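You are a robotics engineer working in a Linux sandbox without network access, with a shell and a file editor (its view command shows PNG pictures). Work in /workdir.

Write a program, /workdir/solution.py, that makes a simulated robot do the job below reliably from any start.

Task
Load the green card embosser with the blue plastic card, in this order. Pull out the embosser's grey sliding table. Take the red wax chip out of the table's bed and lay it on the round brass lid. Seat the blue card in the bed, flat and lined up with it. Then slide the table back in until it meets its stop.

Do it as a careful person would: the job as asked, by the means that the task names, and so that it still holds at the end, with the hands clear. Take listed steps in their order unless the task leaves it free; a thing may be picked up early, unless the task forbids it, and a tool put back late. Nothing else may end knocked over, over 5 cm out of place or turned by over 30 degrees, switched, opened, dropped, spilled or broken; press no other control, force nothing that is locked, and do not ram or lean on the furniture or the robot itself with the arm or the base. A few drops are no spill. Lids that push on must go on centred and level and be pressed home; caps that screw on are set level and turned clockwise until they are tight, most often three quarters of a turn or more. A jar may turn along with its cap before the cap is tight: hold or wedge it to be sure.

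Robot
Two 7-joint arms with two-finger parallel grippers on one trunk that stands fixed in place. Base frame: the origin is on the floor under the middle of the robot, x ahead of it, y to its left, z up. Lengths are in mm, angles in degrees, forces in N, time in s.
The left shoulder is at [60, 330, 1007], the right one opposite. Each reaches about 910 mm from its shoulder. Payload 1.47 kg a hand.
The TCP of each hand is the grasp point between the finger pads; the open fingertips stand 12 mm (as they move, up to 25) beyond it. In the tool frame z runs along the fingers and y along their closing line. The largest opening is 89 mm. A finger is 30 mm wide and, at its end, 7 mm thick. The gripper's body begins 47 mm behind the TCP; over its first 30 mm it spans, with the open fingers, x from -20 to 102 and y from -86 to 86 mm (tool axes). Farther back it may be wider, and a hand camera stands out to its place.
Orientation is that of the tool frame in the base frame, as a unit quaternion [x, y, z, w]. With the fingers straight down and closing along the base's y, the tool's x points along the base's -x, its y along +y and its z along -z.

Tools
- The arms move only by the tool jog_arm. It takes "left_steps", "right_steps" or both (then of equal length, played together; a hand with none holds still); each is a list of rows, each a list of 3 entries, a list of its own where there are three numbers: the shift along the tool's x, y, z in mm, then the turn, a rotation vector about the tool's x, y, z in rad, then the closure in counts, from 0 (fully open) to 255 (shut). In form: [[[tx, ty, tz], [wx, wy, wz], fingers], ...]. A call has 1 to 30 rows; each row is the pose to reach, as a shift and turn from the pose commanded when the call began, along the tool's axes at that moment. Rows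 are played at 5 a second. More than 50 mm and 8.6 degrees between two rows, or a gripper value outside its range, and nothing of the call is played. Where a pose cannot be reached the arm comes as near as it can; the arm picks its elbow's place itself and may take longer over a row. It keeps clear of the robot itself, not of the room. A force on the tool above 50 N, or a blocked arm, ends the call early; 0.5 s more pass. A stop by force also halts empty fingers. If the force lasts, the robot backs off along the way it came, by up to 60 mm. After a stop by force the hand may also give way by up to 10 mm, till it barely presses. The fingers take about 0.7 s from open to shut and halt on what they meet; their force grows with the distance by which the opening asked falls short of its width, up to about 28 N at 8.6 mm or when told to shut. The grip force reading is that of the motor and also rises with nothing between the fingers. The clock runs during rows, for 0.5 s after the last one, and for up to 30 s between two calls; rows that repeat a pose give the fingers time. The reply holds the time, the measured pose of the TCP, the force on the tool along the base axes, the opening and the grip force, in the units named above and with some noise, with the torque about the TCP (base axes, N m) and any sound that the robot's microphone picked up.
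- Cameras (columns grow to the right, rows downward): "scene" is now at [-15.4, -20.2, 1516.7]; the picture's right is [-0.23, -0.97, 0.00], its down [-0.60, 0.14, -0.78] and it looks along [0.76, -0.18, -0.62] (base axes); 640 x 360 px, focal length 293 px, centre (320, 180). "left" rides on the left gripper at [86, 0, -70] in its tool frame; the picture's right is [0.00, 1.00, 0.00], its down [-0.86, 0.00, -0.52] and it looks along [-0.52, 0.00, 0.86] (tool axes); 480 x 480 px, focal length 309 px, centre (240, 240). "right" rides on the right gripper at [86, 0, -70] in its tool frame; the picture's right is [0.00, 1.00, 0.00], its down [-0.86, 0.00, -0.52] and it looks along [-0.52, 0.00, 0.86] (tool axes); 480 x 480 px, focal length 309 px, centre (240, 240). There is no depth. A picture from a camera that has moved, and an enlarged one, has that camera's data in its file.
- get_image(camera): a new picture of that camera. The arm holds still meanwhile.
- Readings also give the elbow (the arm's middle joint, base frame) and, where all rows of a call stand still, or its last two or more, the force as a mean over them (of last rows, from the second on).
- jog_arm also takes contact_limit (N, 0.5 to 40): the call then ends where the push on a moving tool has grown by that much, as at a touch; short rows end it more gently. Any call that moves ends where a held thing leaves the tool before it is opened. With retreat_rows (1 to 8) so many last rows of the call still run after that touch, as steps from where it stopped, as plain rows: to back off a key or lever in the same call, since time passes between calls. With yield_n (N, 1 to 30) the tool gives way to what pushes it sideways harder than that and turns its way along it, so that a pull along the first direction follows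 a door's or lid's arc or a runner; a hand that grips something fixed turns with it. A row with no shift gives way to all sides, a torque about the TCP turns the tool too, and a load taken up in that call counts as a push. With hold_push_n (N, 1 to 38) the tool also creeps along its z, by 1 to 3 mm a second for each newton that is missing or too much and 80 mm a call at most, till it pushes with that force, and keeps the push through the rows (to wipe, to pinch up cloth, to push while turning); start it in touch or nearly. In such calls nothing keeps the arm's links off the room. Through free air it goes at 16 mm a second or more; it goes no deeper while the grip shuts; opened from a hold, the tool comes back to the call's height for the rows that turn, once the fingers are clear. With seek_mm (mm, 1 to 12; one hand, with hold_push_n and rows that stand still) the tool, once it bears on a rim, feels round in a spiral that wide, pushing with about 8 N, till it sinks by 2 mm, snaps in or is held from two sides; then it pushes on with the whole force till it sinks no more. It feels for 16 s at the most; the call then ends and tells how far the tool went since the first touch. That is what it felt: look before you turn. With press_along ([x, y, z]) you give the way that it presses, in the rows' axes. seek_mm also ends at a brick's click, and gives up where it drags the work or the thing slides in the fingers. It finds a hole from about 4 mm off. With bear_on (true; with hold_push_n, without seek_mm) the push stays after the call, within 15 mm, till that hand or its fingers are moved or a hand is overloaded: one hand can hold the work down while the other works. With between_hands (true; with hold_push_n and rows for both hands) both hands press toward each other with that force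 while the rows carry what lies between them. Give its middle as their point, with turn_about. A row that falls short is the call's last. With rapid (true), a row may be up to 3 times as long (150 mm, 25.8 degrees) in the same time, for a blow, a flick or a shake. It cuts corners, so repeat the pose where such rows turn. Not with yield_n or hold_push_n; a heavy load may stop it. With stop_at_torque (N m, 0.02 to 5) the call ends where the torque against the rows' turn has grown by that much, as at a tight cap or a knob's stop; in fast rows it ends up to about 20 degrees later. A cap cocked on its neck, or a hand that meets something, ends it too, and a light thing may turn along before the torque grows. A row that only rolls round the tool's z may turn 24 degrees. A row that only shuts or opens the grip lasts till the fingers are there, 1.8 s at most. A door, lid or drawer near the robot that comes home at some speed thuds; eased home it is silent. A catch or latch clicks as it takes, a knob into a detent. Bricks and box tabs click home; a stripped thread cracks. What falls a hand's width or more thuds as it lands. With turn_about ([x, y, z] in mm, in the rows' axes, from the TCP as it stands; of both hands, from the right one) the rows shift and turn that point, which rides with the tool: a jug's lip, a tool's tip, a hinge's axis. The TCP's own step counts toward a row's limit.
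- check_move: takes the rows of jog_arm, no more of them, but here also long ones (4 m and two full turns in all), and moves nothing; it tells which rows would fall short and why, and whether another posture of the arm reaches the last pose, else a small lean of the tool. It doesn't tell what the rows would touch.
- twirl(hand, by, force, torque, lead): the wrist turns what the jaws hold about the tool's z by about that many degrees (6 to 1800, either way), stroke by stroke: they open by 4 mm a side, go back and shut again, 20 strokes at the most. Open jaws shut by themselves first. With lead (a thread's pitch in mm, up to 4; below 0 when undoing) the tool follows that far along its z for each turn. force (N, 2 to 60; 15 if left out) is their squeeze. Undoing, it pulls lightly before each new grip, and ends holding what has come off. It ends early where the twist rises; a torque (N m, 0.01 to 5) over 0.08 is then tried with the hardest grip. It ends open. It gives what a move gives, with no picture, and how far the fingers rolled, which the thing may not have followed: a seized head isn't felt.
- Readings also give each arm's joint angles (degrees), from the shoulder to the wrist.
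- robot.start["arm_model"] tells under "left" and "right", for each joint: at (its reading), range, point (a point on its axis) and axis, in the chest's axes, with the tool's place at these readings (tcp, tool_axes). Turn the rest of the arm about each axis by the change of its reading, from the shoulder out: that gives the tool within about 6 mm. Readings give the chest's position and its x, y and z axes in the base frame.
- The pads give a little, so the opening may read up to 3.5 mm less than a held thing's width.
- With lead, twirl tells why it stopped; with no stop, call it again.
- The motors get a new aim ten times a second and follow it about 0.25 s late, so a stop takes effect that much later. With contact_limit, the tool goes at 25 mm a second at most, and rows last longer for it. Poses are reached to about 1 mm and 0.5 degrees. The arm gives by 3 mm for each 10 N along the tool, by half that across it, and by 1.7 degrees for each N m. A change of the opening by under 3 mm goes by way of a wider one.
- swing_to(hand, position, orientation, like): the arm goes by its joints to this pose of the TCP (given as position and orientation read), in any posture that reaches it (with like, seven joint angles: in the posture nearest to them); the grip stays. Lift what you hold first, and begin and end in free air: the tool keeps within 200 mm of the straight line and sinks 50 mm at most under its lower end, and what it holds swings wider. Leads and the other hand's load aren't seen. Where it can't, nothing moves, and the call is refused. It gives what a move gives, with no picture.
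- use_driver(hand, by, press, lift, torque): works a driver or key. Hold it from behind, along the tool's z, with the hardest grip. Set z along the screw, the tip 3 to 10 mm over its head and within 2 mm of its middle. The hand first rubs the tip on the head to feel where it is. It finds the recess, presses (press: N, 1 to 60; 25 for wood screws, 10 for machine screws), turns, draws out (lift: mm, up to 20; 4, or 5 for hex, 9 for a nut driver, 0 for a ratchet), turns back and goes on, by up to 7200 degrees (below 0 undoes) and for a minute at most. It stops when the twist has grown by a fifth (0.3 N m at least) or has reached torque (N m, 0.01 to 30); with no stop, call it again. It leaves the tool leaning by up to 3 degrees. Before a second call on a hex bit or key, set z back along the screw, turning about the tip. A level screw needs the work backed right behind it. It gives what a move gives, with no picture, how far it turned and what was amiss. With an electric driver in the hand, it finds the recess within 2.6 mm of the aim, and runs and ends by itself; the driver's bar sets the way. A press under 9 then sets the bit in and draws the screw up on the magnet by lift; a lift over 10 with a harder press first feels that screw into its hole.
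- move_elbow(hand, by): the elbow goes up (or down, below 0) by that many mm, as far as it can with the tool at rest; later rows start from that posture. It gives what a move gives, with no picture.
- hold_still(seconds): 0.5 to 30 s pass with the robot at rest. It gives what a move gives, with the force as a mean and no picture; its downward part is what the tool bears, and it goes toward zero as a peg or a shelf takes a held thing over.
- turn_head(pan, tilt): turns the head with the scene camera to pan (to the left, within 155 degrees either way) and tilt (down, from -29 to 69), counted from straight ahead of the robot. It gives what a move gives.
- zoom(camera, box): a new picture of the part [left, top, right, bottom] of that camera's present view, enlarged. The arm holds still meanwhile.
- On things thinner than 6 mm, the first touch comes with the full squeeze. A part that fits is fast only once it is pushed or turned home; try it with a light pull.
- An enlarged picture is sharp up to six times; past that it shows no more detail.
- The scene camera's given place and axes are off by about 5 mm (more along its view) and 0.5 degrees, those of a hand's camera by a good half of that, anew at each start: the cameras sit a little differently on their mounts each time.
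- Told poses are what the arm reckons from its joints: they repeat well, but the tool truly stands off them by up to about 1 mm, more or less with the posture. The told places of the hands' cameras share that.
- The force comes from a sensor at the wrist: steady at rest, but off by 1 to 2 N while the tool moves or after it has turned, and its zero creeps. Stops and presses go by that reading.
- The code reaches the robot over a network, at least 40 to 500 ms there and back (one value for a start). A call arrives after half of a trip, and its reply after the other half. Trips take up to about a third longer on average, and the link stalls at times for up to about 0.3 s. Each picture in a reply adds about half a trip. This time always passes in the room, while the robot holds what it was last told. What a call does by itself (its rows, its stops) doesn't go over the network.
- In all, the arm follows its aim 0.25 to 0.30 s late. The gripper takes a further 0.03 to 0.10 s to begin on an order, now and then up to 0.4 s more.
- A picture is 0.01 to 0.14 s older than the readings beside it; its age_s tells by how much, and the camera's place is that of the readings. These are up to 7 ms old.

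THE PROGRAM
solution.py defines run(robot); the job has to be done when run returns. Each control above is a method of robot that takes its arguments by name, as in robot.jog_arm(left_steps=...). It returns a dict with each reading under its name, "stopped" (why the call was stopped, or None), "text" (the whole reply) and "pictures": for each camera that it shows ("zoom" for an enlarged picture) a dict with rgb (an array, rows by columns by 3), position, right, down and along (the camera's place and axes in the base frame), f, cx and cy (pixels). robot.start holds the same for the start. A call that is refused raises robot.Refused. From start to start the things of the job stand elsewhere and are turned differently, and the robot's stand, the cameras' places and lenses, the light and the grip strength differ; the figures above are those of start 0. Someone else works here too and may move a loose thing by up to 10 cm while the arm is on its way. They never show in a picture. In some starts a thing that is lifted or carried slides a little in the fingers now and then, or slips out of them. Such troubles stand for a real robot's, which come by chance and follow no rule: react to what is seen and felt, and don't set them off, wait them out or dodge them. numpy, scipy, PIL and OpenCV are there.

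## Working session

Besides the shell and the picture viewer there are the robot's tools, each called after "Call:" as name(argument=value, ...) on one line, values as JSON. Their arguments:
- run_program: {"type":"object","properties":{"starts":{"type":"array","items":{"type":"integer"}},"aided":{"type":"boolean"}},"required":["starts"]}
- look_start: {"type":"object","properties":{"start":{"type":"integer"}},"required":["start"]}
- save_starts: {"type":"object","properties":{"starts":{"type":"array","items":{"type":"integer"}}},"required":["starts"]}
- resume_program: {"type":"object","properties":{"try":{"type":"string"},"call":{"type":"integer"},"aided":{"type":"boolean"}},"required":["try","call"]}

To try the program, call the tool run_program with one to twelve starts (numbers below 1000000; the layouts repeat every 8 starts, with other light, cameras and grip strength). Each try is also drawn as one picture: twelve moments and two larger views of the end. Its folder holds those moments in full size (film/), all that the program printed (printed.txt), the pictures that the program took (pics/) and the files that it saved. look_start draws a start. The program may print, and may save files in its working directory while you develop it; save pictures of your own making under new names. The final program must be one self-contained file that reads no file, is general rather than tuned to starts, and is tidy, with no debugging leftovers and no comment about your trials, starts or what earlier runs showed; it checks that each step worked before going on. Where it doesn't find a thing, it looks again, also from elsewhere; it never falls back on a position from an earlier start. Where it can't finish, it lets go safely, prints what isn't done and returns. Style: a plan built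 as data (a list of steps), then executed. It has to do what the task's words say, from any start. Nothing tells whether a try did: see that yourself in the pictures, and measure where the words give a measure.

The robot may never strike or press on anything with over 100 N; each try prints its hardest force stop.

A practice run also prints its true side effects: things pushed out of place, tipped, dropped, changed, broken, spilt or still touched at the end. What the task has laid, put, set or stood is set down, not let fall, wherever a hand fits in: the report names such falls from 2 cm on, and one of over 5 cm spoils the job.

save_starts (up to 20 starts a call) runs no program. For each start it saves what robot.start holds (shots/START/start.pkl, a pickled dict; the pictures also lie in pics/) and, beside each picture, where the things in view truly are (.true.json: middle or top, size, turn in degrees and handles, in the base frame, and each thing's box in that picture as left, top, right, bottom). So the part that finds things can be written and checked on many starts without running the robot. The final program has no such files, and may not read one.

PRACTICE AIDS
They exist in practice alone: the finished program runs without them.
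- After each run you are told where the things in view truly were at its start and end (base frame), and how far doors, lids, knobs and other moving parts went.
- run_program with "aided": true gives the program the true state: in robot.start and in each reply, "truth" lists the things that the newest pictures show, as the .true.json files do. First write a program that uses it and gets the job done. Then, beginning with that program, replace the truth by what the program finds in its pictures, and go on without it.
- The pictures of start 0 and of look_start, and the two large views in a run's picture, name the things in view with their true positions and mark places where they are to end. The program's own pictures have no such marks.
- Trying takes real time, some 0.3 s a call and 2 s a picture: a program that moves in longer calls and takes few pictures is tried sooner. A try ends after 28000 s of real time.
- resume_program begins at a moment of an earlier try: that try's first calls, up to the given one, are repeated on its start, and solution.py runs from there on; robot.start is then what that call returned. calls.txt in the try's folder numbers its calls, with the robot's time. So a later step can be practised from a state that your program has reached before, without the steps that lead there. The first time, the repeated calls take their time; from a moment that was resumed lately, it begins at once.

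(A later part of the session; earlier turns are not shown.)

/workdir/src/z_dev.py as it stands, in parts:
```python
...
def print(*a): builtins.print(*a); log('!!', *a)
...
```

View /workdir/m_slips026.png

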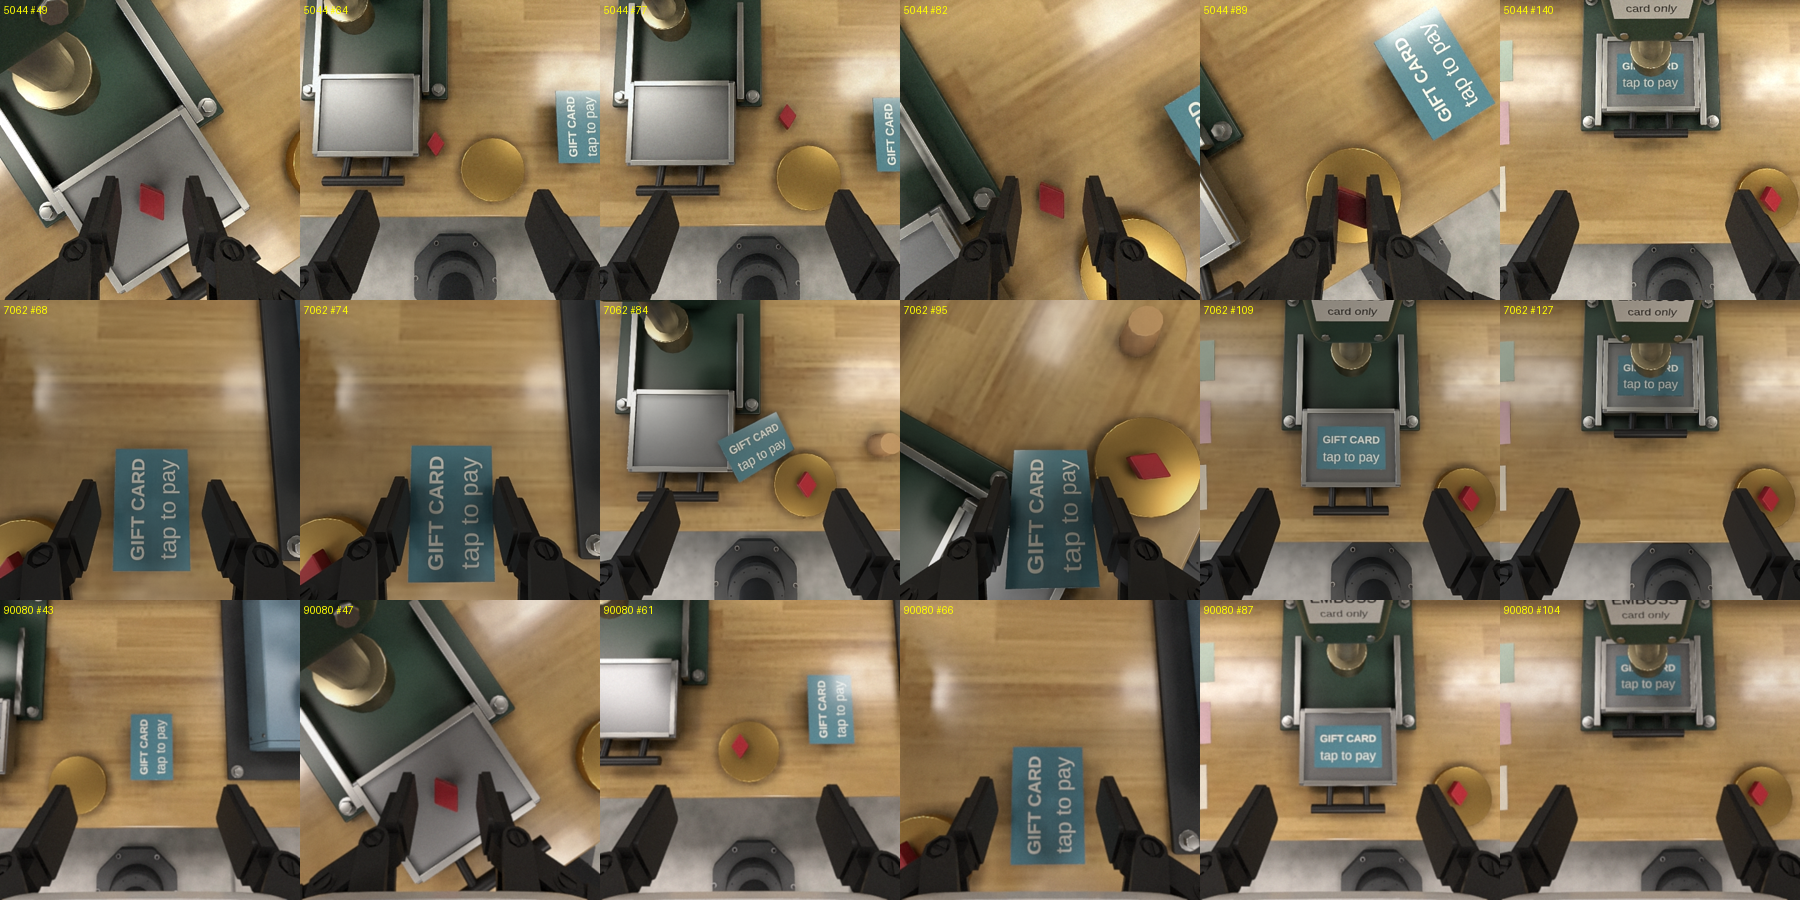

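Call:
run_program(starts=[400112,411121,422130,433139,444148,455157,466166,477175,488186,499195,510204,521214])

```text
start 400112: the program ran to its end; ended at 189 s after 86 calls; force stops 0; side effects: none; picture: runs/027_start400112/film.png
truly, at the start (base frame, mm): card embosser table middle [815.0, 170.0, 917.0], slid to 0.0 (shut 0.0, open 95.0); dye chip middle [820.0, 170.0, 930.0], turned 0.0 degrees; brass lid middle [660.0, 20.0, 905.0], turned 0.0 degrees; prepaid gift card middle [710.0, -80.0, 924.0], turned 0.0 degrees; card embosser bed top [820.0, 170.0, 924.0], turned -90.0 degrees
truly, at the end (base frame, mm): card embosser table middle [815.0, 170.0, 917.0], slid to 0.0 (shut 0.0, open 95.0); dye chip middle [658.0, 21.0, 917.0], turned 0.0 degrees; brass lid middle [660.0, 20.0, 905.0], turned 0.0 degrees; prepaid gift card middle [819.0, 169.0, 924.0], turned -90.0 degrees; card embosser bed top [820.0, 170.0, 924.0], turned -90.0 degrees; blank gift card middle [670.0, 410.0, 900.0], turned -86.0 degrees; jar labeller crank middle [736.0, -428.0, 978.0], turned to 0.0 degrees (shut 0.0, open 360.0); jar labeller chuck middle [770.0, -300.0, 957.0], turned to 0.0 degrees (shut 0.0, open 360.0); blank gift card middle [760.0, 410.0, 900.0], turned -86.0 degrees
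truly, parts that move: card embosser table slides from 0 (shut) to 95 (open) mm: 0 at the start, 0 to 95 on the way, 0 at the end; jar labeller crank turns from 0 (shut) to 360 (open) degrees: 0 at the start, 0 to 0 on the way, 0 at the end; jar labeller chuck turns from 0 (shut) to 360 (open) degrees: 0 at the start, 0 to 0 on the way, 0 at the end; card embosser ram slides from 0 (shut) to 35 (open) mm: 0 at the start, 0 to 0 on the way, 0 at the end; card embosser lever turns from 0 (shut) to 60 (open) degrees: -0 at the start, -0 to -0 on the way, -0 at the end; card cupboard drawer slides from 0 (shut) to 234 (open) mm: 0 at the start, 0 to 0 on the way, 0 at the end; foil press power switch turns from -22 (shut) to 22 (open) degrees: -22 at the start, -22 to -22 on the way, -22 at the end; jar labeller wheel turns from 0 (shut) to 360 (open) degrees: -0 at the start, -0 to -0 on the way, -0 at the end
Done: the chip lies on the lid, the card is seated and the table is at its stop.

start 411121: the program ran to its end; ended at 183 s after 82 calls; force stops 0; side effects: none; picture: runs/027_start411121/film.png
truly, at the start (base frame, mm): card embosser table middle [765.0, 120.0, 917.0], slid to 0.0 (shut 0.0, open 95.0); dye chip middle [770.0, 120.0, 930.0], turned 0.0 degrees; brass lid middle [610.0, -30.0, 905.0], turned 0.0 degrees; prepaid gift card middle [660.0, -130.0, 924.0], turned 0.0 degrees; card embosser bed top [770.0, 120.0, 924.0], turned -90.0 degrees; cork stopper middle [660.0, -130.0, 912.0], turned 0.0 degrees; blank gift card middle [620.0, 360.0, 900.0], turned -86.0 degrees; card embosser lever middle [769.0, 78.0, 1154.0], turned to -0.0 degrees (shut 0.0, open 60.0); card embosser ram middle [770.0, 120.0, 1003.0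], slid to 0.0 (shut 0.0, open 35.0)
truly, at the end (base frame, mm): card embosser table middle [765.0, 120.0, 917.0], slid to 0.0 (shut 0.0, open 95.0); dye chip middle [610.0, -30.0, 917.0], turned 0.0 degrees; brass lid middle [610.0, -30.0, 905.0], turned 0.0 degrees; prepaid gift card middle [770.0, 120.0, 924.0], turned -90.0 degrees; card embosser bed top [770.0, 120.0, 924.0], turned -90.0 degrees; blank gift card middle [620.0, 360.0, 900.0], turned -86.0 degrees; jar labeller crank middle [686.0, -478.0, 978.0], turned to 0.0 degrees (shut 0.0, open 360.0); jar labeller chuck middle [720.0, -350.0, 957.0], turned to 0.0 degrees (shut 0.0, open 360.0); blank gift card middle [710.0, 360.0, 900.0], turned -86.0 degrees; foil press power switch middle [716.0, 508.0, 936.0], turned to -22.0 degrees (shut -22.0, open 22.0); foil press lever middle [749.0, 598.0, 1154.0], turned to -0.0 degrees (shut 0.0, open 60.0); jar labeller wheel middle [795.0, -350.0, 1000.0], turned to -0.0 degrees (shut 0.0, open 360.0); cork stopper middle [660.0, -130.0, 912.0], turned 0.0 degrees
truly, parts that move: card embosser table slides from 0 (shut) to 95 (open) mm: 0 at the start, 0 to 95 on the way, 0 at the end; card embosser lever turns from 0 (shut) to 60 (open) degrees: -0 at the start, -0 to -0 on the way, -0 at the end; card embosser ram slides from 0 (shut) to 35 (open) mm: 0 at the start, 0 to 0 on the way, 0 at the end; foil press power switch turns from -22 (shut) to 22 (open) degrees: -22 at the start, -22 to -22 on the way, -22 at the end; foil press lever turns from 0 (shut) to 60 (open) degrees: -0 at the start, -0 to -0 on the way, -0 at the end; jar labeller crank turns from 0 (shut) to 360 (open) degrees: 0 at the start, 0 to 0 on the way, 0 at the end; jar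 labeller chuck turns from 0 (shut) to 360 (open) degrees: 0 at the start, 0 to 0 on the way, 0 at the end; jar labeller wheel turns from 0 (shut) to 360 (open) degrees: -0 at the start, -0 to -0 on the way, -0 at the end
Done: the chip lies on the lid, the card is seated and the table is at its stop.

start 422130: the program ran to its end; ended at 262 s after 109 calls; force stops 0; side effects: none; picture: runs/027_start422130/film.png
truly, at the start (base frame, mm): card embosser table middle [865.0, 20.0, 917.0], slid to 0.0 (shut 0.0, open 95.0); dye chip middle [870.0, 20.0, 930.0], turned 0.0 degrees; brass lid middle [710.0, -130.0, 905.0], turned 0.0 degrees; prepaid gift card middle [760.0, -230.0, 924.0], turned 0.0 degrees; card embosser bed top [870.0, 20.0, 924.0], turned -90.0 degrees; blank gift card middle [720.0, 260.0, 900.0], turned -86.0 degrees
truly, at the end (base frame, mm): card embosser table middle [865.0, 20.0, 917.0], slid to 0.0 (shut 0.0, open 95.0); dye chip middle [709.0, -130.0, 917.0], turned 0.0 degrees; brass lid middle [710.0, -130.0, 905.0], turned 0.0 degrees; prepaid gift card middle [871.0, 20.0, 924.0], turned 90.0 degrees; card embosser bed top [870.0, 20.0, 924.0], turned -90.0 degrees; blank gift card middle [720.0, 260.0, 900.0], turned -86.0 degrees
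truly, parts that move: card embosser table slides from 0 (shut) to 95 (open) mm: 0 at the start, 0 to 95 on the way, 0 at the end; card embosser ram slides from 0 (shut) to 35 (open) mm: 0 at the start, 0 to 0 on the way, 0 at the end; card embosser lever turns from 0 (shut) to 60 (open) degrees: -0 at the start, -0 to -0 on the way, -0 at the end; card cupboard drawer slides from 0 (shut) to 234 (open) mm: 0 at the start, 0 to 0 on the way, 0 at the end; foil press power switch turns from -22 (shut) to 22 (open) degrees: -22 at the start, -22 to -22 on the way, -22 at the end; jar labeller chuck turns from 0 (shut) to 360 (open) degrees: 0 at the start, 0 to 0 on the way, 0 at the end; jar labeller wheel turns from 0 (shut) to 360 (open) degrees: -0 at the start, -0 to -0 on the way, -0 at the end; jar labeller roller slides from 0 (shut) to 30 (open) mm: 0 at the start, 0 to 0 on the way, 0 at the end
seat the card in the bed: the card is no longer between the fingers
Done: the chip lies on the lid, the card is seated and the table is at its stop.

start 433139: the program ran to its end; ended at 217 s after 91 calls; force stops 0; side effects: none; picture: runs/027_start433139/film.png
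truly, at the start (base frame, mm): card embosser table middle [865.0, 20.0, 917.0], slid to 0.0 (shut 0.0, open 95.0); dye chip middle [870.0, 20.0, 930.0], turned 0.0 degrees; brass lid middle [710.0, -130.0, 905.0], turned 0.0 degrees; prepaid gift card middle [760.0, -230.0, 924.0], turned 0.0 degrees; card embosser bed top [870.0, 20.0, 924.0], turned -90.0 degrees; foil press lever middle [849.0, 498.0, 1154.0], turned to -0.0 degrees (shut 0.0, open 60.0); foil press ram middle [855.0, 540.0, 997.0], slid to 0.0 (shut 0.0, open 35.0); foil press table middle [845.0, 540.0, 917.0], slid to 0.0 (shut 0.0, open 95.0)
truly, at the end (base frame, mm): card embosser table middle [865.0, 20.0, 917.0], slid to 0.0 (shut 0.0, open 95.0); dye chip middle [710.0, -128.0, 917.0], turned 0.0 degrees; brass lid middle [710.0, -130.0, 905.0], turned 0.0 degrees; prepaid gift card middle [870.0, 18.0, 924.0], turned 90.0 degrees; card embosser bed top [870.0, 20.0, 924.0], turned -90.0 degrees; blank gift card middle [720.0, 260.0, 900.0], turned -86.0 degrees
truly, parts that move: card embosser table slides from 0 (shut) to 95 (open) mm: 0 at the start, 0 to 95 on the way, 0 at the end; foil press lever turns from 0 (shut) to 60 (open) degrees: -0 at the start, -0 to -0 on the way, -0 at the end; foil press ram slides from 0 (shut) to 35 (open) mm: 0 at the start, 0 to 0 on the way, 0 at the end; foil press table slides from 0 (shut) to 95 (open) mm: 0 at the start, 0 to 0 on the way, 0 at the end; card embosser ram slides from 0 (shut) to 35 (open) mm: 0 at the start, 0 to 0 on the way, 0 at the end; card embosser lever turns from 0 (shut) to 60 (open) degrees: -0 at the start, -0 to -0 on the way, -0 at the end; card cupboard drawer slides from 0 (shut) to 234 (open) mm: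 0 at the start, 0 to 0 on the way, 0 at the end; foil press power switch turns from -22 (shut) to 22 (open) degrees: -22 at the start, -22 to -22 on the way, -22 at the end
Done: the chip lies on the lid, the card is seated and the table is at its stop.

start 444148: the program ran to its end; ended at 213 s after 84 calls; force stops 0; side effects: none; picture: runs/027_start444148/film.png
truly, at the start (base frame, mm): card embosser table middle [765.0, 120.0, 917.0], slid to 0.0 (shut 0.0, open 95.0); dye chip middle [770.0, 120.0, 930.0], turned 0.0 degrees; brass lid middle [610.0, -30.0, 905.0], turned 0.0 degrees; prepaid gift card middle [660.0, -130.0, 924.0], turned 0.0 degrees; card embosser bed top [770.0, 120.0, 924.0], turned -90.0 degrees; card embosser lever middle [769.0, 78.0, 1154.0], turned to -0.0 degrees (shut 0.0, open 60.0); blank gift card middle [620.0, 360.0, 900.0], turned -86.0 degrees
truly, at the end (base frame, mm): card embosser table middle [765.0, 120.0, 917.0], slid to 0.1 (shut 0.0, open 95.0); dye chip middle [609.0, -30.0, 917.0], turned 0.0 degrees; brass lid middle [610.0, -30.0, 905.0], turned 0.0 degrees; prepaid gift card middle [769.0, 119.0, 924.0], turned -90.0 degrees; card embosser bed top [770.0, 120.0, 924.0], turned -90.0 degrees; blank gift card middle [620.0, 360.0, 900.0], turned -86.0 degrees; jar labeller crank middle [686.0, -478.0, 978.0], turned to 0.0 degrees (shut 0.0, open 360.0); jar labeller chuck middle [720.0, -350.0, 957.0], turned to 0.0 degrees (shut 0.0, open 360.0); blank gift card middle [710.0, 360.0, 900.0], turned -86.0 degrees; foil press power switch middle [716.0, 508.0, 936.0], turned to -22.0 degrees (shut -22.0, open 22.0); foil press lever middle [749.0, 598.0, 1154.0], turned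 to -0.0 degrees (shut 0.0, open 60.0); jar labeller wheel middle [795.0, -350.0, 1000.0], turned to -0.0 degrees (shut 0.0, open 360.0); cork stopper middle [660.0, -130.0, 912.0], turned 0.0 degrees
truly, parts that move: card embosser table slides from 0 (shut) to 95 (open) mm: 0 at the start, 0 to 95 on the way, 0.1 at the end; card embosser lever turns from 0 (shut) to 60 (open) degrees: -0 at the start, -0 to -0 on the way, -0 at the end; foil press lever turns from 0 (shut) to 60 (open) degrees: -0 at the start, -0 to -0 on the way, -0 at the end; jar labeller crank turns from 0 (shut) to 360 (open) degrees: 0 at the start, 0 to 0 on the way, 0 at the end; jar labeller chuck turns from 0 (shut) to 360 (open) degrees: 0 at the start, 0 to 0 on the way, 0 at the end; foil press power switch turns from -22 (shut) to 22 (open) degrees: -22 at the start, -22 to -22 on the way, -22 at the end; jar labeller wheel turns from 0 (shut) to 360 (open) degrees: -0 at the start, -0 to -0 on the way, -0 at the end; card embosser ram slides from 0 (shut) to 35 (open) mm: 0 at the start, 0 to 0 on the way, 0 at the end
Done: the chip lies on the lid, the card is seated and the table is at its stop.

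start 455157: the program ran to its end; ended at 223 s after 83 calls; force stops 0; side effects: none; picture: runs/027_start455157/film.png
truly, at the start (base frame, mm): card embosser table middle [765.0, 120.0, 917.0], slid to 0.0 (shut 0.0, open 95.0); dye chip middle [770.0, 120.0, 930.0], turned 0.0 degrees; brass lid middle [610.0, -30.0, 905.0], turned 0.0 degrees; prepaid gift card middle [660.0, -130.0, 924.0], turned 0.0 degrees; card embosser bed top [770.0, 120.0, 924.0], turned -90.0 degrees; blank gift card middle [620.0, 360.0, 900.0], turned -86.0 degrees; card embosser lever middle [769.0, 78.0, 1154.0], turned to -0.0 degrees (shut 0.0, open 60.0); cork stopper middle [660.0, -130.0, 912.0], turned 0.0 degrees
truly, at the end (base frame, mm): card embosser table middle [765.0, 120.0, 917.0], slid to 0.0 (shut 0.0, open 95.0); dye chip middle [611.0, -29.0, 917.0], turned 0.0 degrees; brass lid middle [610.0, -30.0, 905.0], turned 0.0 degrees; prepaid gift card middle [770.0, 120.0, 924.0], turned -90.0 degrees; card embosser bed top [770.0, 120.0, 924.0], turned -90.0 degrees; blank gift card middle [620.0, 360.0, 900.0], turned -86.0 degrees; jar labeller crank middle [686.0, -478.0, 978.0], turned to 0.0 degrees (shut 0.0, open 360.0); jar labeller chuck middle [720.0, -350.0, 957.0], turned to 0.0 degrees (shut 0.0, open 360.0); blank gift card middle [710.0, 360.0, 900.0], turned -86.0 degrees; foil press power switch middle [716.0, 508.0, 936.0], turned to -22.0 degrees (shut -22.0, open 22.0); foil press lever middle [749.0, 598.0, 1154.0], turned to -0.0 degrees (shut 0.0, open 60.0); jar labeller wheel middle [795.0, -350.0, 1000.0], turned to -0.0 degrees (shut 0.0, open 360.0); cork stopper middle [660.0, -130.0, 912.0], turned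 0.0 degrees
truly, parts that move: card embosser table slides from 0 (shut) to 95 (open) mm: 0 at the start, 0 to 95 on the way, 0 at the end; card embosser lever turns from 0 (shut) to 60 (open) degrees: -0 at the start, -0 to -0 on the way, -0 at the end; foil press lever turns from 0 (shut) to 60 (open) degrees: -0 at the start, -0 to -0 on the way, -0 at the end; jar labeller crank turns from 0 (shut) to 360 (open) degrees: 0 at the start, 0 to 0 on the way, 0 at the end; jar labeller chuck turns from 0 (shut) to 360 (open) degrees: 0 at the start, 0 to 0 on the way, 0 at the end; jar labeller wheel turns from 0 (shut) to 360 (open) degrees: -0 at the start, -0 to -0 on the way, -0 at the end; jar labeller fork slides from 0 (shut) to 8 (open) mm: -0 at the start, -0 to -0 on the way, -0 at the end; foil press power switch turns from -22 (shut) to 22 (open) degrees: -22 at the start, -22 to -22 on the way, -22 at the end
Done: the chip lies on the lid, the card is seated and the table is at its stop.

start 466166: the program ran to its end; ended at 188 s after 84 calls; force stops 0; side effects: none; picture: runs/027_start466166/film.png
truly, at the start (base frame, mm): card embosser table middle [765.0, 120.0, 917.0], slid to 0.0 (shut 0.0, open 95.0); dye chip middle [770.0, 120.0, 930.0], turned 0.0 degrees; brass lid middle [610.0, -30.0, 905.0], turned 0.0 degrees; prepaid gift card middle [660.0, -130.0, 924.0], turned 0.0 degrees; card embosser bed top [770.0, 120.0, 924.0], turned -90.0 degrees; cork stopper middle [660.0, -130.0, 912.0], turned 0.0 degrees; blank gift card middle [620.0, 360.0, 900.0], turned -86.0 degrees; card embosser lever middle [769.0, 78.0, 1154.0], turned to -0.0 degrees (shut 0.0, open 60.0)
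truly, at the end (base frame, mm): card embosser table middle [765.0, 120.0, 917.0], slid to -0.0 (shut 0.0, open 95.0); dye chip middle [611.0, -29.0, 917.0], turned 0.0 degrees; brass lid middle [610.0, -30.0, 905.0], turned 0.0 degrees; prepaid gift card middle [771.0, 120.0, 924.0], turned -90.0 degrees; card embosser bed top [770.0, 120.0, 924.0], turned -90.0 degrees; blank gift card middle [620.0, 360.0, 900.0], turned -86.0 degrees; jar labeller crank middle [686.0, -478.0, 978.0], turned to 0.0 degrees (shut 0.0, open 360.0); jar labeller chuck middle [720.0, -350.0, 957.0], turned to 0.0 degrees (shut 0.0, open 360.0); blank gift card middle [710.0, 360.0, 900.0], turned -86.0 degrees; foil press power switch middle [716.0, 508.0, 936.0], turned to -22.0 degrees (shut -22.0, open 22.0); foil press lever middle [749.0, 598.0, 1154.0], turned to -0.0 degrees (shut 0.0, open 60.0); jar labeller wheel middle [795.0, -350.0, 1000.0], turned to -0.0 degrees (shut 0.0, open 360.0); cork stopper middle [660.0, -130.0, 912.0], turned 0.0 degrees
truly, parts that move: card embosser table slides from 0 (shut) to 95 (open) mm: 0 at the start, 0 to 95 on the way, -0 at the end; card embosser lever turns from 0 (shut) to 60 (open) degrees: -0 at the start, -0 to -0 on the way, -0 at the end; jar labeller crank turns from 0 (shut) to 360 (open) degrees: 0 at the start, 0 to 0 on the way, 0 at the end; jar labeller chuck turns from 0 (shut) to 360 (open) degrees: 0 at the start, 0 to 0 on the way, 0 at the end; jar labeller wheel turns from 0 (shut) to 360 (open) degrees: -0 at the start, -0 to -0 on the way, -0 at the end; foil press power switch turns from -22 (shut) to 22 (open) degrees: -22 at the start, -22 to -22 on the way, -22 at the end; foil press lever turns from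 0 (shut) to 60 (open) degrees: -0 at the start, -0 to -0 on the way, -0 at the end; card embosser ram slides from 0 (shut) to 35 (open) mm: 0 at the start, 0 to 0 on the way, 0 at the end
Done: the chip lies on the lid, the card is seated and the table is at its stop.

start 477175: the program ran to its end; ended at 202 s after 86 calls; force stops 0; side effects: none; picture: runs/027_start477175/film.png
truly, at the start (base frame, mm): card embosser table middle [765.0, 120.0, 917.0], slid to 0.0 (shut 0.0, open 95.0); dye chip middle [770.0, 120.0, 930.0], turned 0.0 degrees; brass lid middle [610.0, -30.0, 905.0], turned 0.0 degrees; prepaid gift card middle [660.0, -130.0, 924.0], turned 0.0 degrees; card embosser bed top [770.0, 120.0, 924.0], turned -90.0 degrees; cork stopper middle [660.0, -130.0, 912.0], turned 0.0 degrees; card embosser lever middle [769.0, 78.0, 1154.0], turned to -0.0 degrees (shut 0.0, open 60.0)
truly, at the end (base frame, mm): card embosser table middle [765.0, 120.0, 917.0], slid to 0.0 (shut 0.0, open 95.0); dye chip middle [610.0, -28.0, 917.0], turned 0.0 degrees; brass lid middle [610.0, -30.0, 905.0], turned 0.0 degrees; prepaid gift card middle [770.0, 120.0, 924.0], turned -90.0 degrees; card embosser bed top [770.0, 120.0, 924.0], turned -90.0 degrees; blank gift card middle [620.0, 360.0, 900.0], turned -86.0 degrees; jar labeller crank middle [686.0, -478.0, 978.0], turned to 0.0 degrees (shut 0.0, open 360.0); jar labeller chuck middle [720.0, -350.0, 957.0], turned to 0.0 degrees (shut 0.0, open 360.0); blank gift card middle [710.0, 360.0, 900.0], turned -86.0 degrees; foil press power switch middle [716.0, 508.0, 936.0], turned to -22.0 degrees (shut -22.0, open 22.0); foil press lever middle [749.0, 598.0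, 1154.0], turned to -0.0 degrees (shut 0.0, open 60.0); jar labeller wheel middle [795.0, -350.0, 1000.0], turned to -0.0 degrees (shut 0.0, open 360.0); cork stopper middle [660.0, -130.0, 912.0], turned 0.0 degrees
truly, parts that move: card embosser table slides from 0 (shut) to 95 (open) mm: 0 at the start, 0 to 95 on the way, 0 at the end; card embosser lever turns from 0 (shut) to 60 (open) degrees: -0 at the start, -0 to -0 on the way, -0 at the end; foil press lever turns from 0 (shut) to 60 (open) degrees: -0 at the start, -0 to -0 on the way, -0 at the end; jar labeller crank turns from 0 (shut) to 360 (open) degrees: 0 at the start, 0 to 0 on the way, 0 at the end; jar labeller chuck turns from 0 (shut) to 360 (open) degrees: 0 at the start, 0 to 0 on the way, 0 at the end; foil press power switch turns from -22 (shut) to 22 (open) degrees: -22 at the start, -22 to -22 on the way, -22 at the end; jar labeller wheel turns from 0 (shut) to 360 (open) degrees: -0 at the start, -0 to -0 on the way, -0 at the end; card embosser ram slides from 0 (shut) to 35 (open) mm: 0 at the start, 0 to 0 on the way, 0 at the end
Done: the chip lies on the lid, the card is seated and the table is at its stop.

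start 488186: the program ran to its end; ended at 229 s after 93 calls; force stops 0; side effects: none; picture: runs/027_start488186/film.png
truly, at the start (base frame, mm): card embosser table middle [865.0, 20.0, 917.0], slid to 0.0 (shut 0.0, open 95.0); dye chip middle [870.0, 20.0, 930.0], turned 0.0 degrees; brass lid middle [710.0, -130.0, 905.0], turned 0.0 degrees; prepaid gift card middle [760.0, -230.0, 924.0], turned 0.0 degrees; card embosser bed top [870.0, 20.0, 924.0], turned -90.0 degrees
truly, at the end (base frame, mm): card embosser table middle [865.0, 20.0, 917.0], slid to 0.0 (shut 0.0, open 95.0); dye chip middle [710.0, -129.0, 917.0], turned 0.0 degrees; brass lid middle [710.0, -130.0, 905.0], turned 0.0 degrees; prepaid gift card middle [872.0, 21.0, 924.0], turned 90.0 degrees; card embosser bed top [870.0, 20.0, 924.0], turned -90.0 degrees; blank gift card middle [720.0, 260.0, 900.0], turned -86.0 degrees
truly, parts that move: card embosser table slides from 0 (shut) to 95 (open) mm: 0 at the start, 0 to 95 on the way, 0 at the end; card embosser ram slides from 0 (shut) to 35 (open) mm: 0 at the start, 0 to 0 on the way, 0 at the end; card embosser lever turns from 0 (shut) to 60 (open) degrees: -0 at the start, -0 to -0 on the way, -0 at the end; card cupboard drawer slides from 0 (shut) to 234 (open) mm: 0 at the start, 0 to 0 on the way, 0 at the end; foil press power switch turns from -22 (shut) to 22 (open) degrees: -22 at the start, -22 to -22 on the way, -22 at the end; jar labeller chuck turns from 0 (shut) to 360 (open) degrees: 0 at the start, 0 to 0 on the way, 0 at the end; jar labeller wheel turns from 0 (shut) to 360 (open) degrees: -0 at the start, -0 to -0 on the way, -0 at the end; jar labeller roller slides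 from 0 (shut) to 30 (open) mm: 0 at the start, 0 to 0 on the way, 0 at the end
Done: the chip lies on the lid, the card is seated and the table is at its stop.

start 499195: the program ran to its end; ended at 286 s after 132 calls; force stops 0; side effects: none; picture: runs/027_start499195/film.png
truly, at the start (base frame, mm): card embosser table middle [865.0, 20.0, 917.0], slid to 0.0 (shut 0.0, open 95.0); dye chip middle [870.0, 20.0, 930.0], turned 0.0 degrees; brass lid middle [710.0, -130.0, 905.0], turned 0.0 degrees; prepaid gift card middle [760.0, -230.0, 924.0], turned 0.0 degrees; card embosser bed top [870.0, 20.0, 924.0], turned -90.0 degrees; blank gift card middle [720.0, 260.0, 900.0], turned -86.0 degrees
truly, at the end (base frame, mm): card embosser table middle [865.0, 20.0, 917.0], slid to 0.0 (shut 0.0, open 95.0); dye chip middle [709.0, -131.0, 917.0], turned 0.0 degrees; brass lid middle [710.0, -130.0, 905.0], turned 0.0 degrees; prepaid gift card middle [868.0, 19.0, 924.0], turned 90.0 degrees; card embosser bed top [870.0, 20.0, 924.0], turned -90.0 degrees; blank gift card middle [720.0, 260.0, 900.0], turned -86.0 degrees
truly, parts that move: card embosser table slides from 0 (shut) to 95 (open) mm: 0 at the start, 0 to 95 on the way, 0 at the end; card embosser ram slides from 0 (shut) to 35 (open) mm: 0 at the start, 0 to 0 on the way, 0 at the end; card embosser lever turns from 0 (shut) to 60 (open) degrees: -0 at the start, -0 to -0 on the way, -0 at the end; card cupboard drawer slides from 0 (shut) to 234 (open) mm: 0 at the start, 0 to 0 on the way, 0 at the end; foil press power switch turns from -22 (shut) to 22 (open) degrees: -22 at the start, -22 to -22 on the way, -22 at the end; jar labeller chuck turns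 from 0 (shut) to 360 (open) degrees: 0 at the start, 0 to 0 on the way, 0 at the end; jar labeller wheel turns from 0 (shut) to 360 (open) degrees: -0 at the start, -0 to -0 on the way, -0 at the end; jar labeller roller slides from 0 (shut) to 30 (open) mm: 0 at the start, 0 to 0 on the way, 0 at the end
seat the card in the bed: the card is no longer between the fingers
seat the card in the bed: the card is no longer between the fingers
Done: the chip lies on the lid, the card is seated and the table is at its stop.

start 510204: the program ran to its end; ended at 212 s after 85 calls; force stops 0; side effects: none; picture: runs/027_start510204/film.png
truly, at the start (base frame, mm): card embosser table middle [765.0, 120.0, 917.0], slid to 0.0 (shut 0.0, open 95.0); dye chip middle [770.0, 120.0, 930.0], turned 0.0 degrees; brass lid middle [610.0, -30.0, 905.0], turned 0.0 degrees; prepaid gift card middle [660.0, -130.0, 924.0], turned 0.0 degrees; card embosser bed top [770.0, 120.0, 924.0], turned -90.0 degrees; cork stopper middle [660.0, -130.0, 912.0], turned 0.0 degrees; blank gift card middle [620.0, 360.0, 900.0], turned -86.0 degrees; card embosser lever middle [769.0, 78.0, 1154.0], turned to -0.0 degrees (shut 0.0, open 60.0); card embosser ram middle [770.0, 120.0, 1003.0], slid to 0.0 (shut 0.0, open 35.0)
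truly, at the end (base frame, mm): card embosser table middle [765.0, 120.0, 917.0], slid to 0.0 (shut 0.0, open 95.0); dye chip middle [610.0, -30.0, 917.0], turned 0.0 degrees; brass lid middle [610.0, -30.0, 905.0], turned 0.0 degrees; prepaid gift card middle [771.0, 120.0, 924.0], turned -91.0 degrees; card embosser bed top [770.0, 120.0, 924.0], turned -90.0 degrees; blank gift card middle [620.0, 360.0, 900.0], turned -86.0 degrees; jar labeller crank middle [686.0, -478.0, 978.0], turned to 0.0 degrees (shut 0.0, open 360.0); jar labeller chuck middle [720.0, -350.0, 957.0], turned to 0.0 degrees (shut 0.0, open 360.0); blank gift card middle [710.0, 360.0, 900.0], turned -86.0 degrees; foil press power switch middle [716.0, 508.0, 936.0], turned to -22.0 degrees (shut -22.0, open 22.0); foil press lever middle [749.0, 598.0, 1154.0], turned to -0.0 degrees (shut 0.0, open 60.0); jar labeller wheel middle [795.0, -350.0, 1000.0], turned to -0.0 degrees (shut 0.0, open 360.0); cork stopper middle [660.0, -130.0, 912.0], turned 0.0 degrees
truly, parts that move: card embosser table slides from 0 (shut) to 95 (open) mm: 0 at the start, 0 to 95 on the way, 0 at the end; card embosser lever turns from 0 (shut) to 60 (open) degrees: -0 at the start, -0 to -0 on the way, -0 at the end; card embosser ram slides from 0 (shut) to 35 (open) mm: 0 at the start, 0 to 0 on the way, 0 at the end; foil press power switch turns from -22 (shut) to 22 (open) degrees: -22 at the start, -22 to -22 on the way, -22 at the end; foil press lever turns from 0 (shut) to 60 (open) degrees: -0 at the start, -0 to -0 on the way, -0 at the end; jar labeller crank turns from 0 (shut) to 360 (open) degrees: 0 at the start, 0 to 0 on the way, 0 at the end; jar labeller chuck turns from 0 (shut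) to 360 (open) degrees: 0 at the start, 0 to 0 on the way, 0 at the end; jar labeller wheel turns from 0 (shut) to 360 (open) degrees: -0 at the start, -0 to -0 on the way, -0 at the end
Done: the chip lies on the lid, the card is seated and the table is at its stop.

start 521214: the program ran to its end; ended at 194 s after 88 calls; force stops 0; side effects: none; picture: runs/027_start521214/film.png
truly, at the start (base frame, mm): card embosser table middle [765.0, 120.0, 917.0], slid to 0.0 (shut 0.0, open 95.0); dye chip middle [770.0, 120.0, 930.0], turned 0.0 degrees; brass lid middle [610.0, -30.0, 905.0], turned 0.0 degrees; prepaid gift card middle [660.0, -130.0, 924.0], turned 0.0 degrees; card embosser bed top [770.0, 120.0, 924.0], turned -90.0 degrees; cork stopper middle [660.0, -130.0, 912.0], turned 0.0 degrees; blank gift card middle [620.0, 360.0, 900.0], turned -86.0 degrees; card embosser lever middle [769.0, 78.0, 1154.0], turned to -0.0 degrees (shut 0.0, open 60.0)
truly, at the end (base frame, mm): card embosser table middle [765.0, 120.0, 917.0], slid to 0.1 (shut 0.0, open 95.0); dye chip middle [611.0, -26.0, 917.0], turned 0.0 degrees; brass lid middle [610.0, -30.0, 905.0], turned 0.0 degrees; prepaid gift card middle [770.0, 123.0, 924.0], turned -90.0 degrees; card embosser bed top [770.0, 120.0, 924.0], turned -90.0 degrees; blank gift card middle [620.0, 360.0, 900.0], turned -86.0 degrees; jar labeller crank middle [686.0, -478.0, 978.0], turned to 0.0 degrees (shut 0.0, open 360.0); jar labeller chuck middle [720.0, -350.0, 957.0], turned to 0.0 degrees (shut 0.0, open 360.0); blank gift card middle [710.0, 360.0, 900.0], turned -86.0 degrees; foil press power switch middle [716.0, 508.0, 936.0], turned to -22.0 degrees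 (shut -22.0, open 22.0); foil press lever middle [749.0, 598.0, 1154.0], turned to -0.0 degrees (shut 0.0, open 60.0); jar labeller wheel middle [795.0, -350.0, 1000.0], turned to -0.0 degrees (shut 0.0, open 360.0); jar labeller fork middle [806.0, -350.0, 1014.0], slid to -0.0 (shut 0.0, open 8.0); cork stopper middle [660.0, -130.0, 912.0], turned 0.0 degrees
truly, parts that move: card embosser table slides from 0 (shut) to 95 (open) mm: 0 at the start, 0 to 95 on the way, 0.1 at the end; card embosser lever turns from 0 (shut) to 60 (open) degrees: -0 at the start, -0 to -0 on the way, -0 at the end; foil press power switch turns from -22 (shut) to 22 (open) degrees: -22 at the start, -22 to -22 on the way, -22 at the end; jar labeller crank turns from 0 (shut) to 360 (open) degrees: 0 at the start, 0 to 0 on the way, 0 at the end; jar labeller chuck turns from 0 (shut) to 360 (open) degrees: 0 at the start, 0 to 0 on the way, 0 at the end; jar labeller wheel turns from 0 (shut) to 360 (open) degrees: -0 at the start, -0 to -0 on the way, -0 at the end; foil press lever turns from 0 (shut) to 60 (open) degrees: -0 at the start, -0 to -0 on the way, -0 at the end; card embosser ram slides from 0 (shut) to 35 (open) mm: 0 at the start, 0 to 0 on the way, 0 at the end
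Done: the chip lies on the lid, the card is seated and the table is at its stop.
```

```bash
cd /workdir && python - <<'E'
from PIL import Image, ImageDraw
import glob,os
S=240
ims=[]
for s in ('422130','499195'):
    fs=[f for f in sorted(glob.glob(f'runs/027_start{s}/pics/*.png')) if f.endswith(('left.png','right.png')) and int(os.path.basename(f)[:3])>70]
    print(s,[os.path.basename(f) for f in fs])
    for f in fs:
        t=Image.open(f).convert('RGB').resize((S,S)); ImageDraw.Draw(t).text((4,4),f'{s} {os.path.basename(f)[:5]}',fill=(255,255,0)); ims.append(t)
    while len(ims)%7: ims.append(Image.new('RGB',(S,S)))
im=Image.new('RGB',(7*S,len(ims)//7*S))
for k,t in enumerate(ims): im.paste(t,(k%7*S,k//7*S))
im.save('m_slips027.png')
# last hand picture of each of the 24 tries
ims=[]
for d in sorted(glob.glob('runs/02[67]_*')):
    f=[f for f in sorted(glob.glob(d+'/pics/*.png')) if f.endswith(('left.png','right.png'))][-1]
    t=Image.open(f).convert('RGB').crop((80,0,480,400)).resize((220,220)); ImageDraw.Draw(t).text((4,205),d[14:],fill=(255,255,0)); ims.append(t)
im=Image.new('RGB',(8*220,3*220))
for k,t in enumerate(ims): im.paste(t,(k%8*220,k//8*220))
im.save('m_ends.png')
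E
```

```text
422130 ['073_right.png', '077_right.png', '082_right.png', '092_right.png', '096_right.png', '103_right.png', '107_right.png', '117_right.png', '133_right.png']
499195 ['072_right.png', '076_right.png', '081_right.png', '091_right.png', '095_right.png', '102_right.png', '106_right.png', '109_right.png', '118_right.png', '122_right.png', '128_right.png', '132_right.png', '143_right.png', '159_right.png']
```

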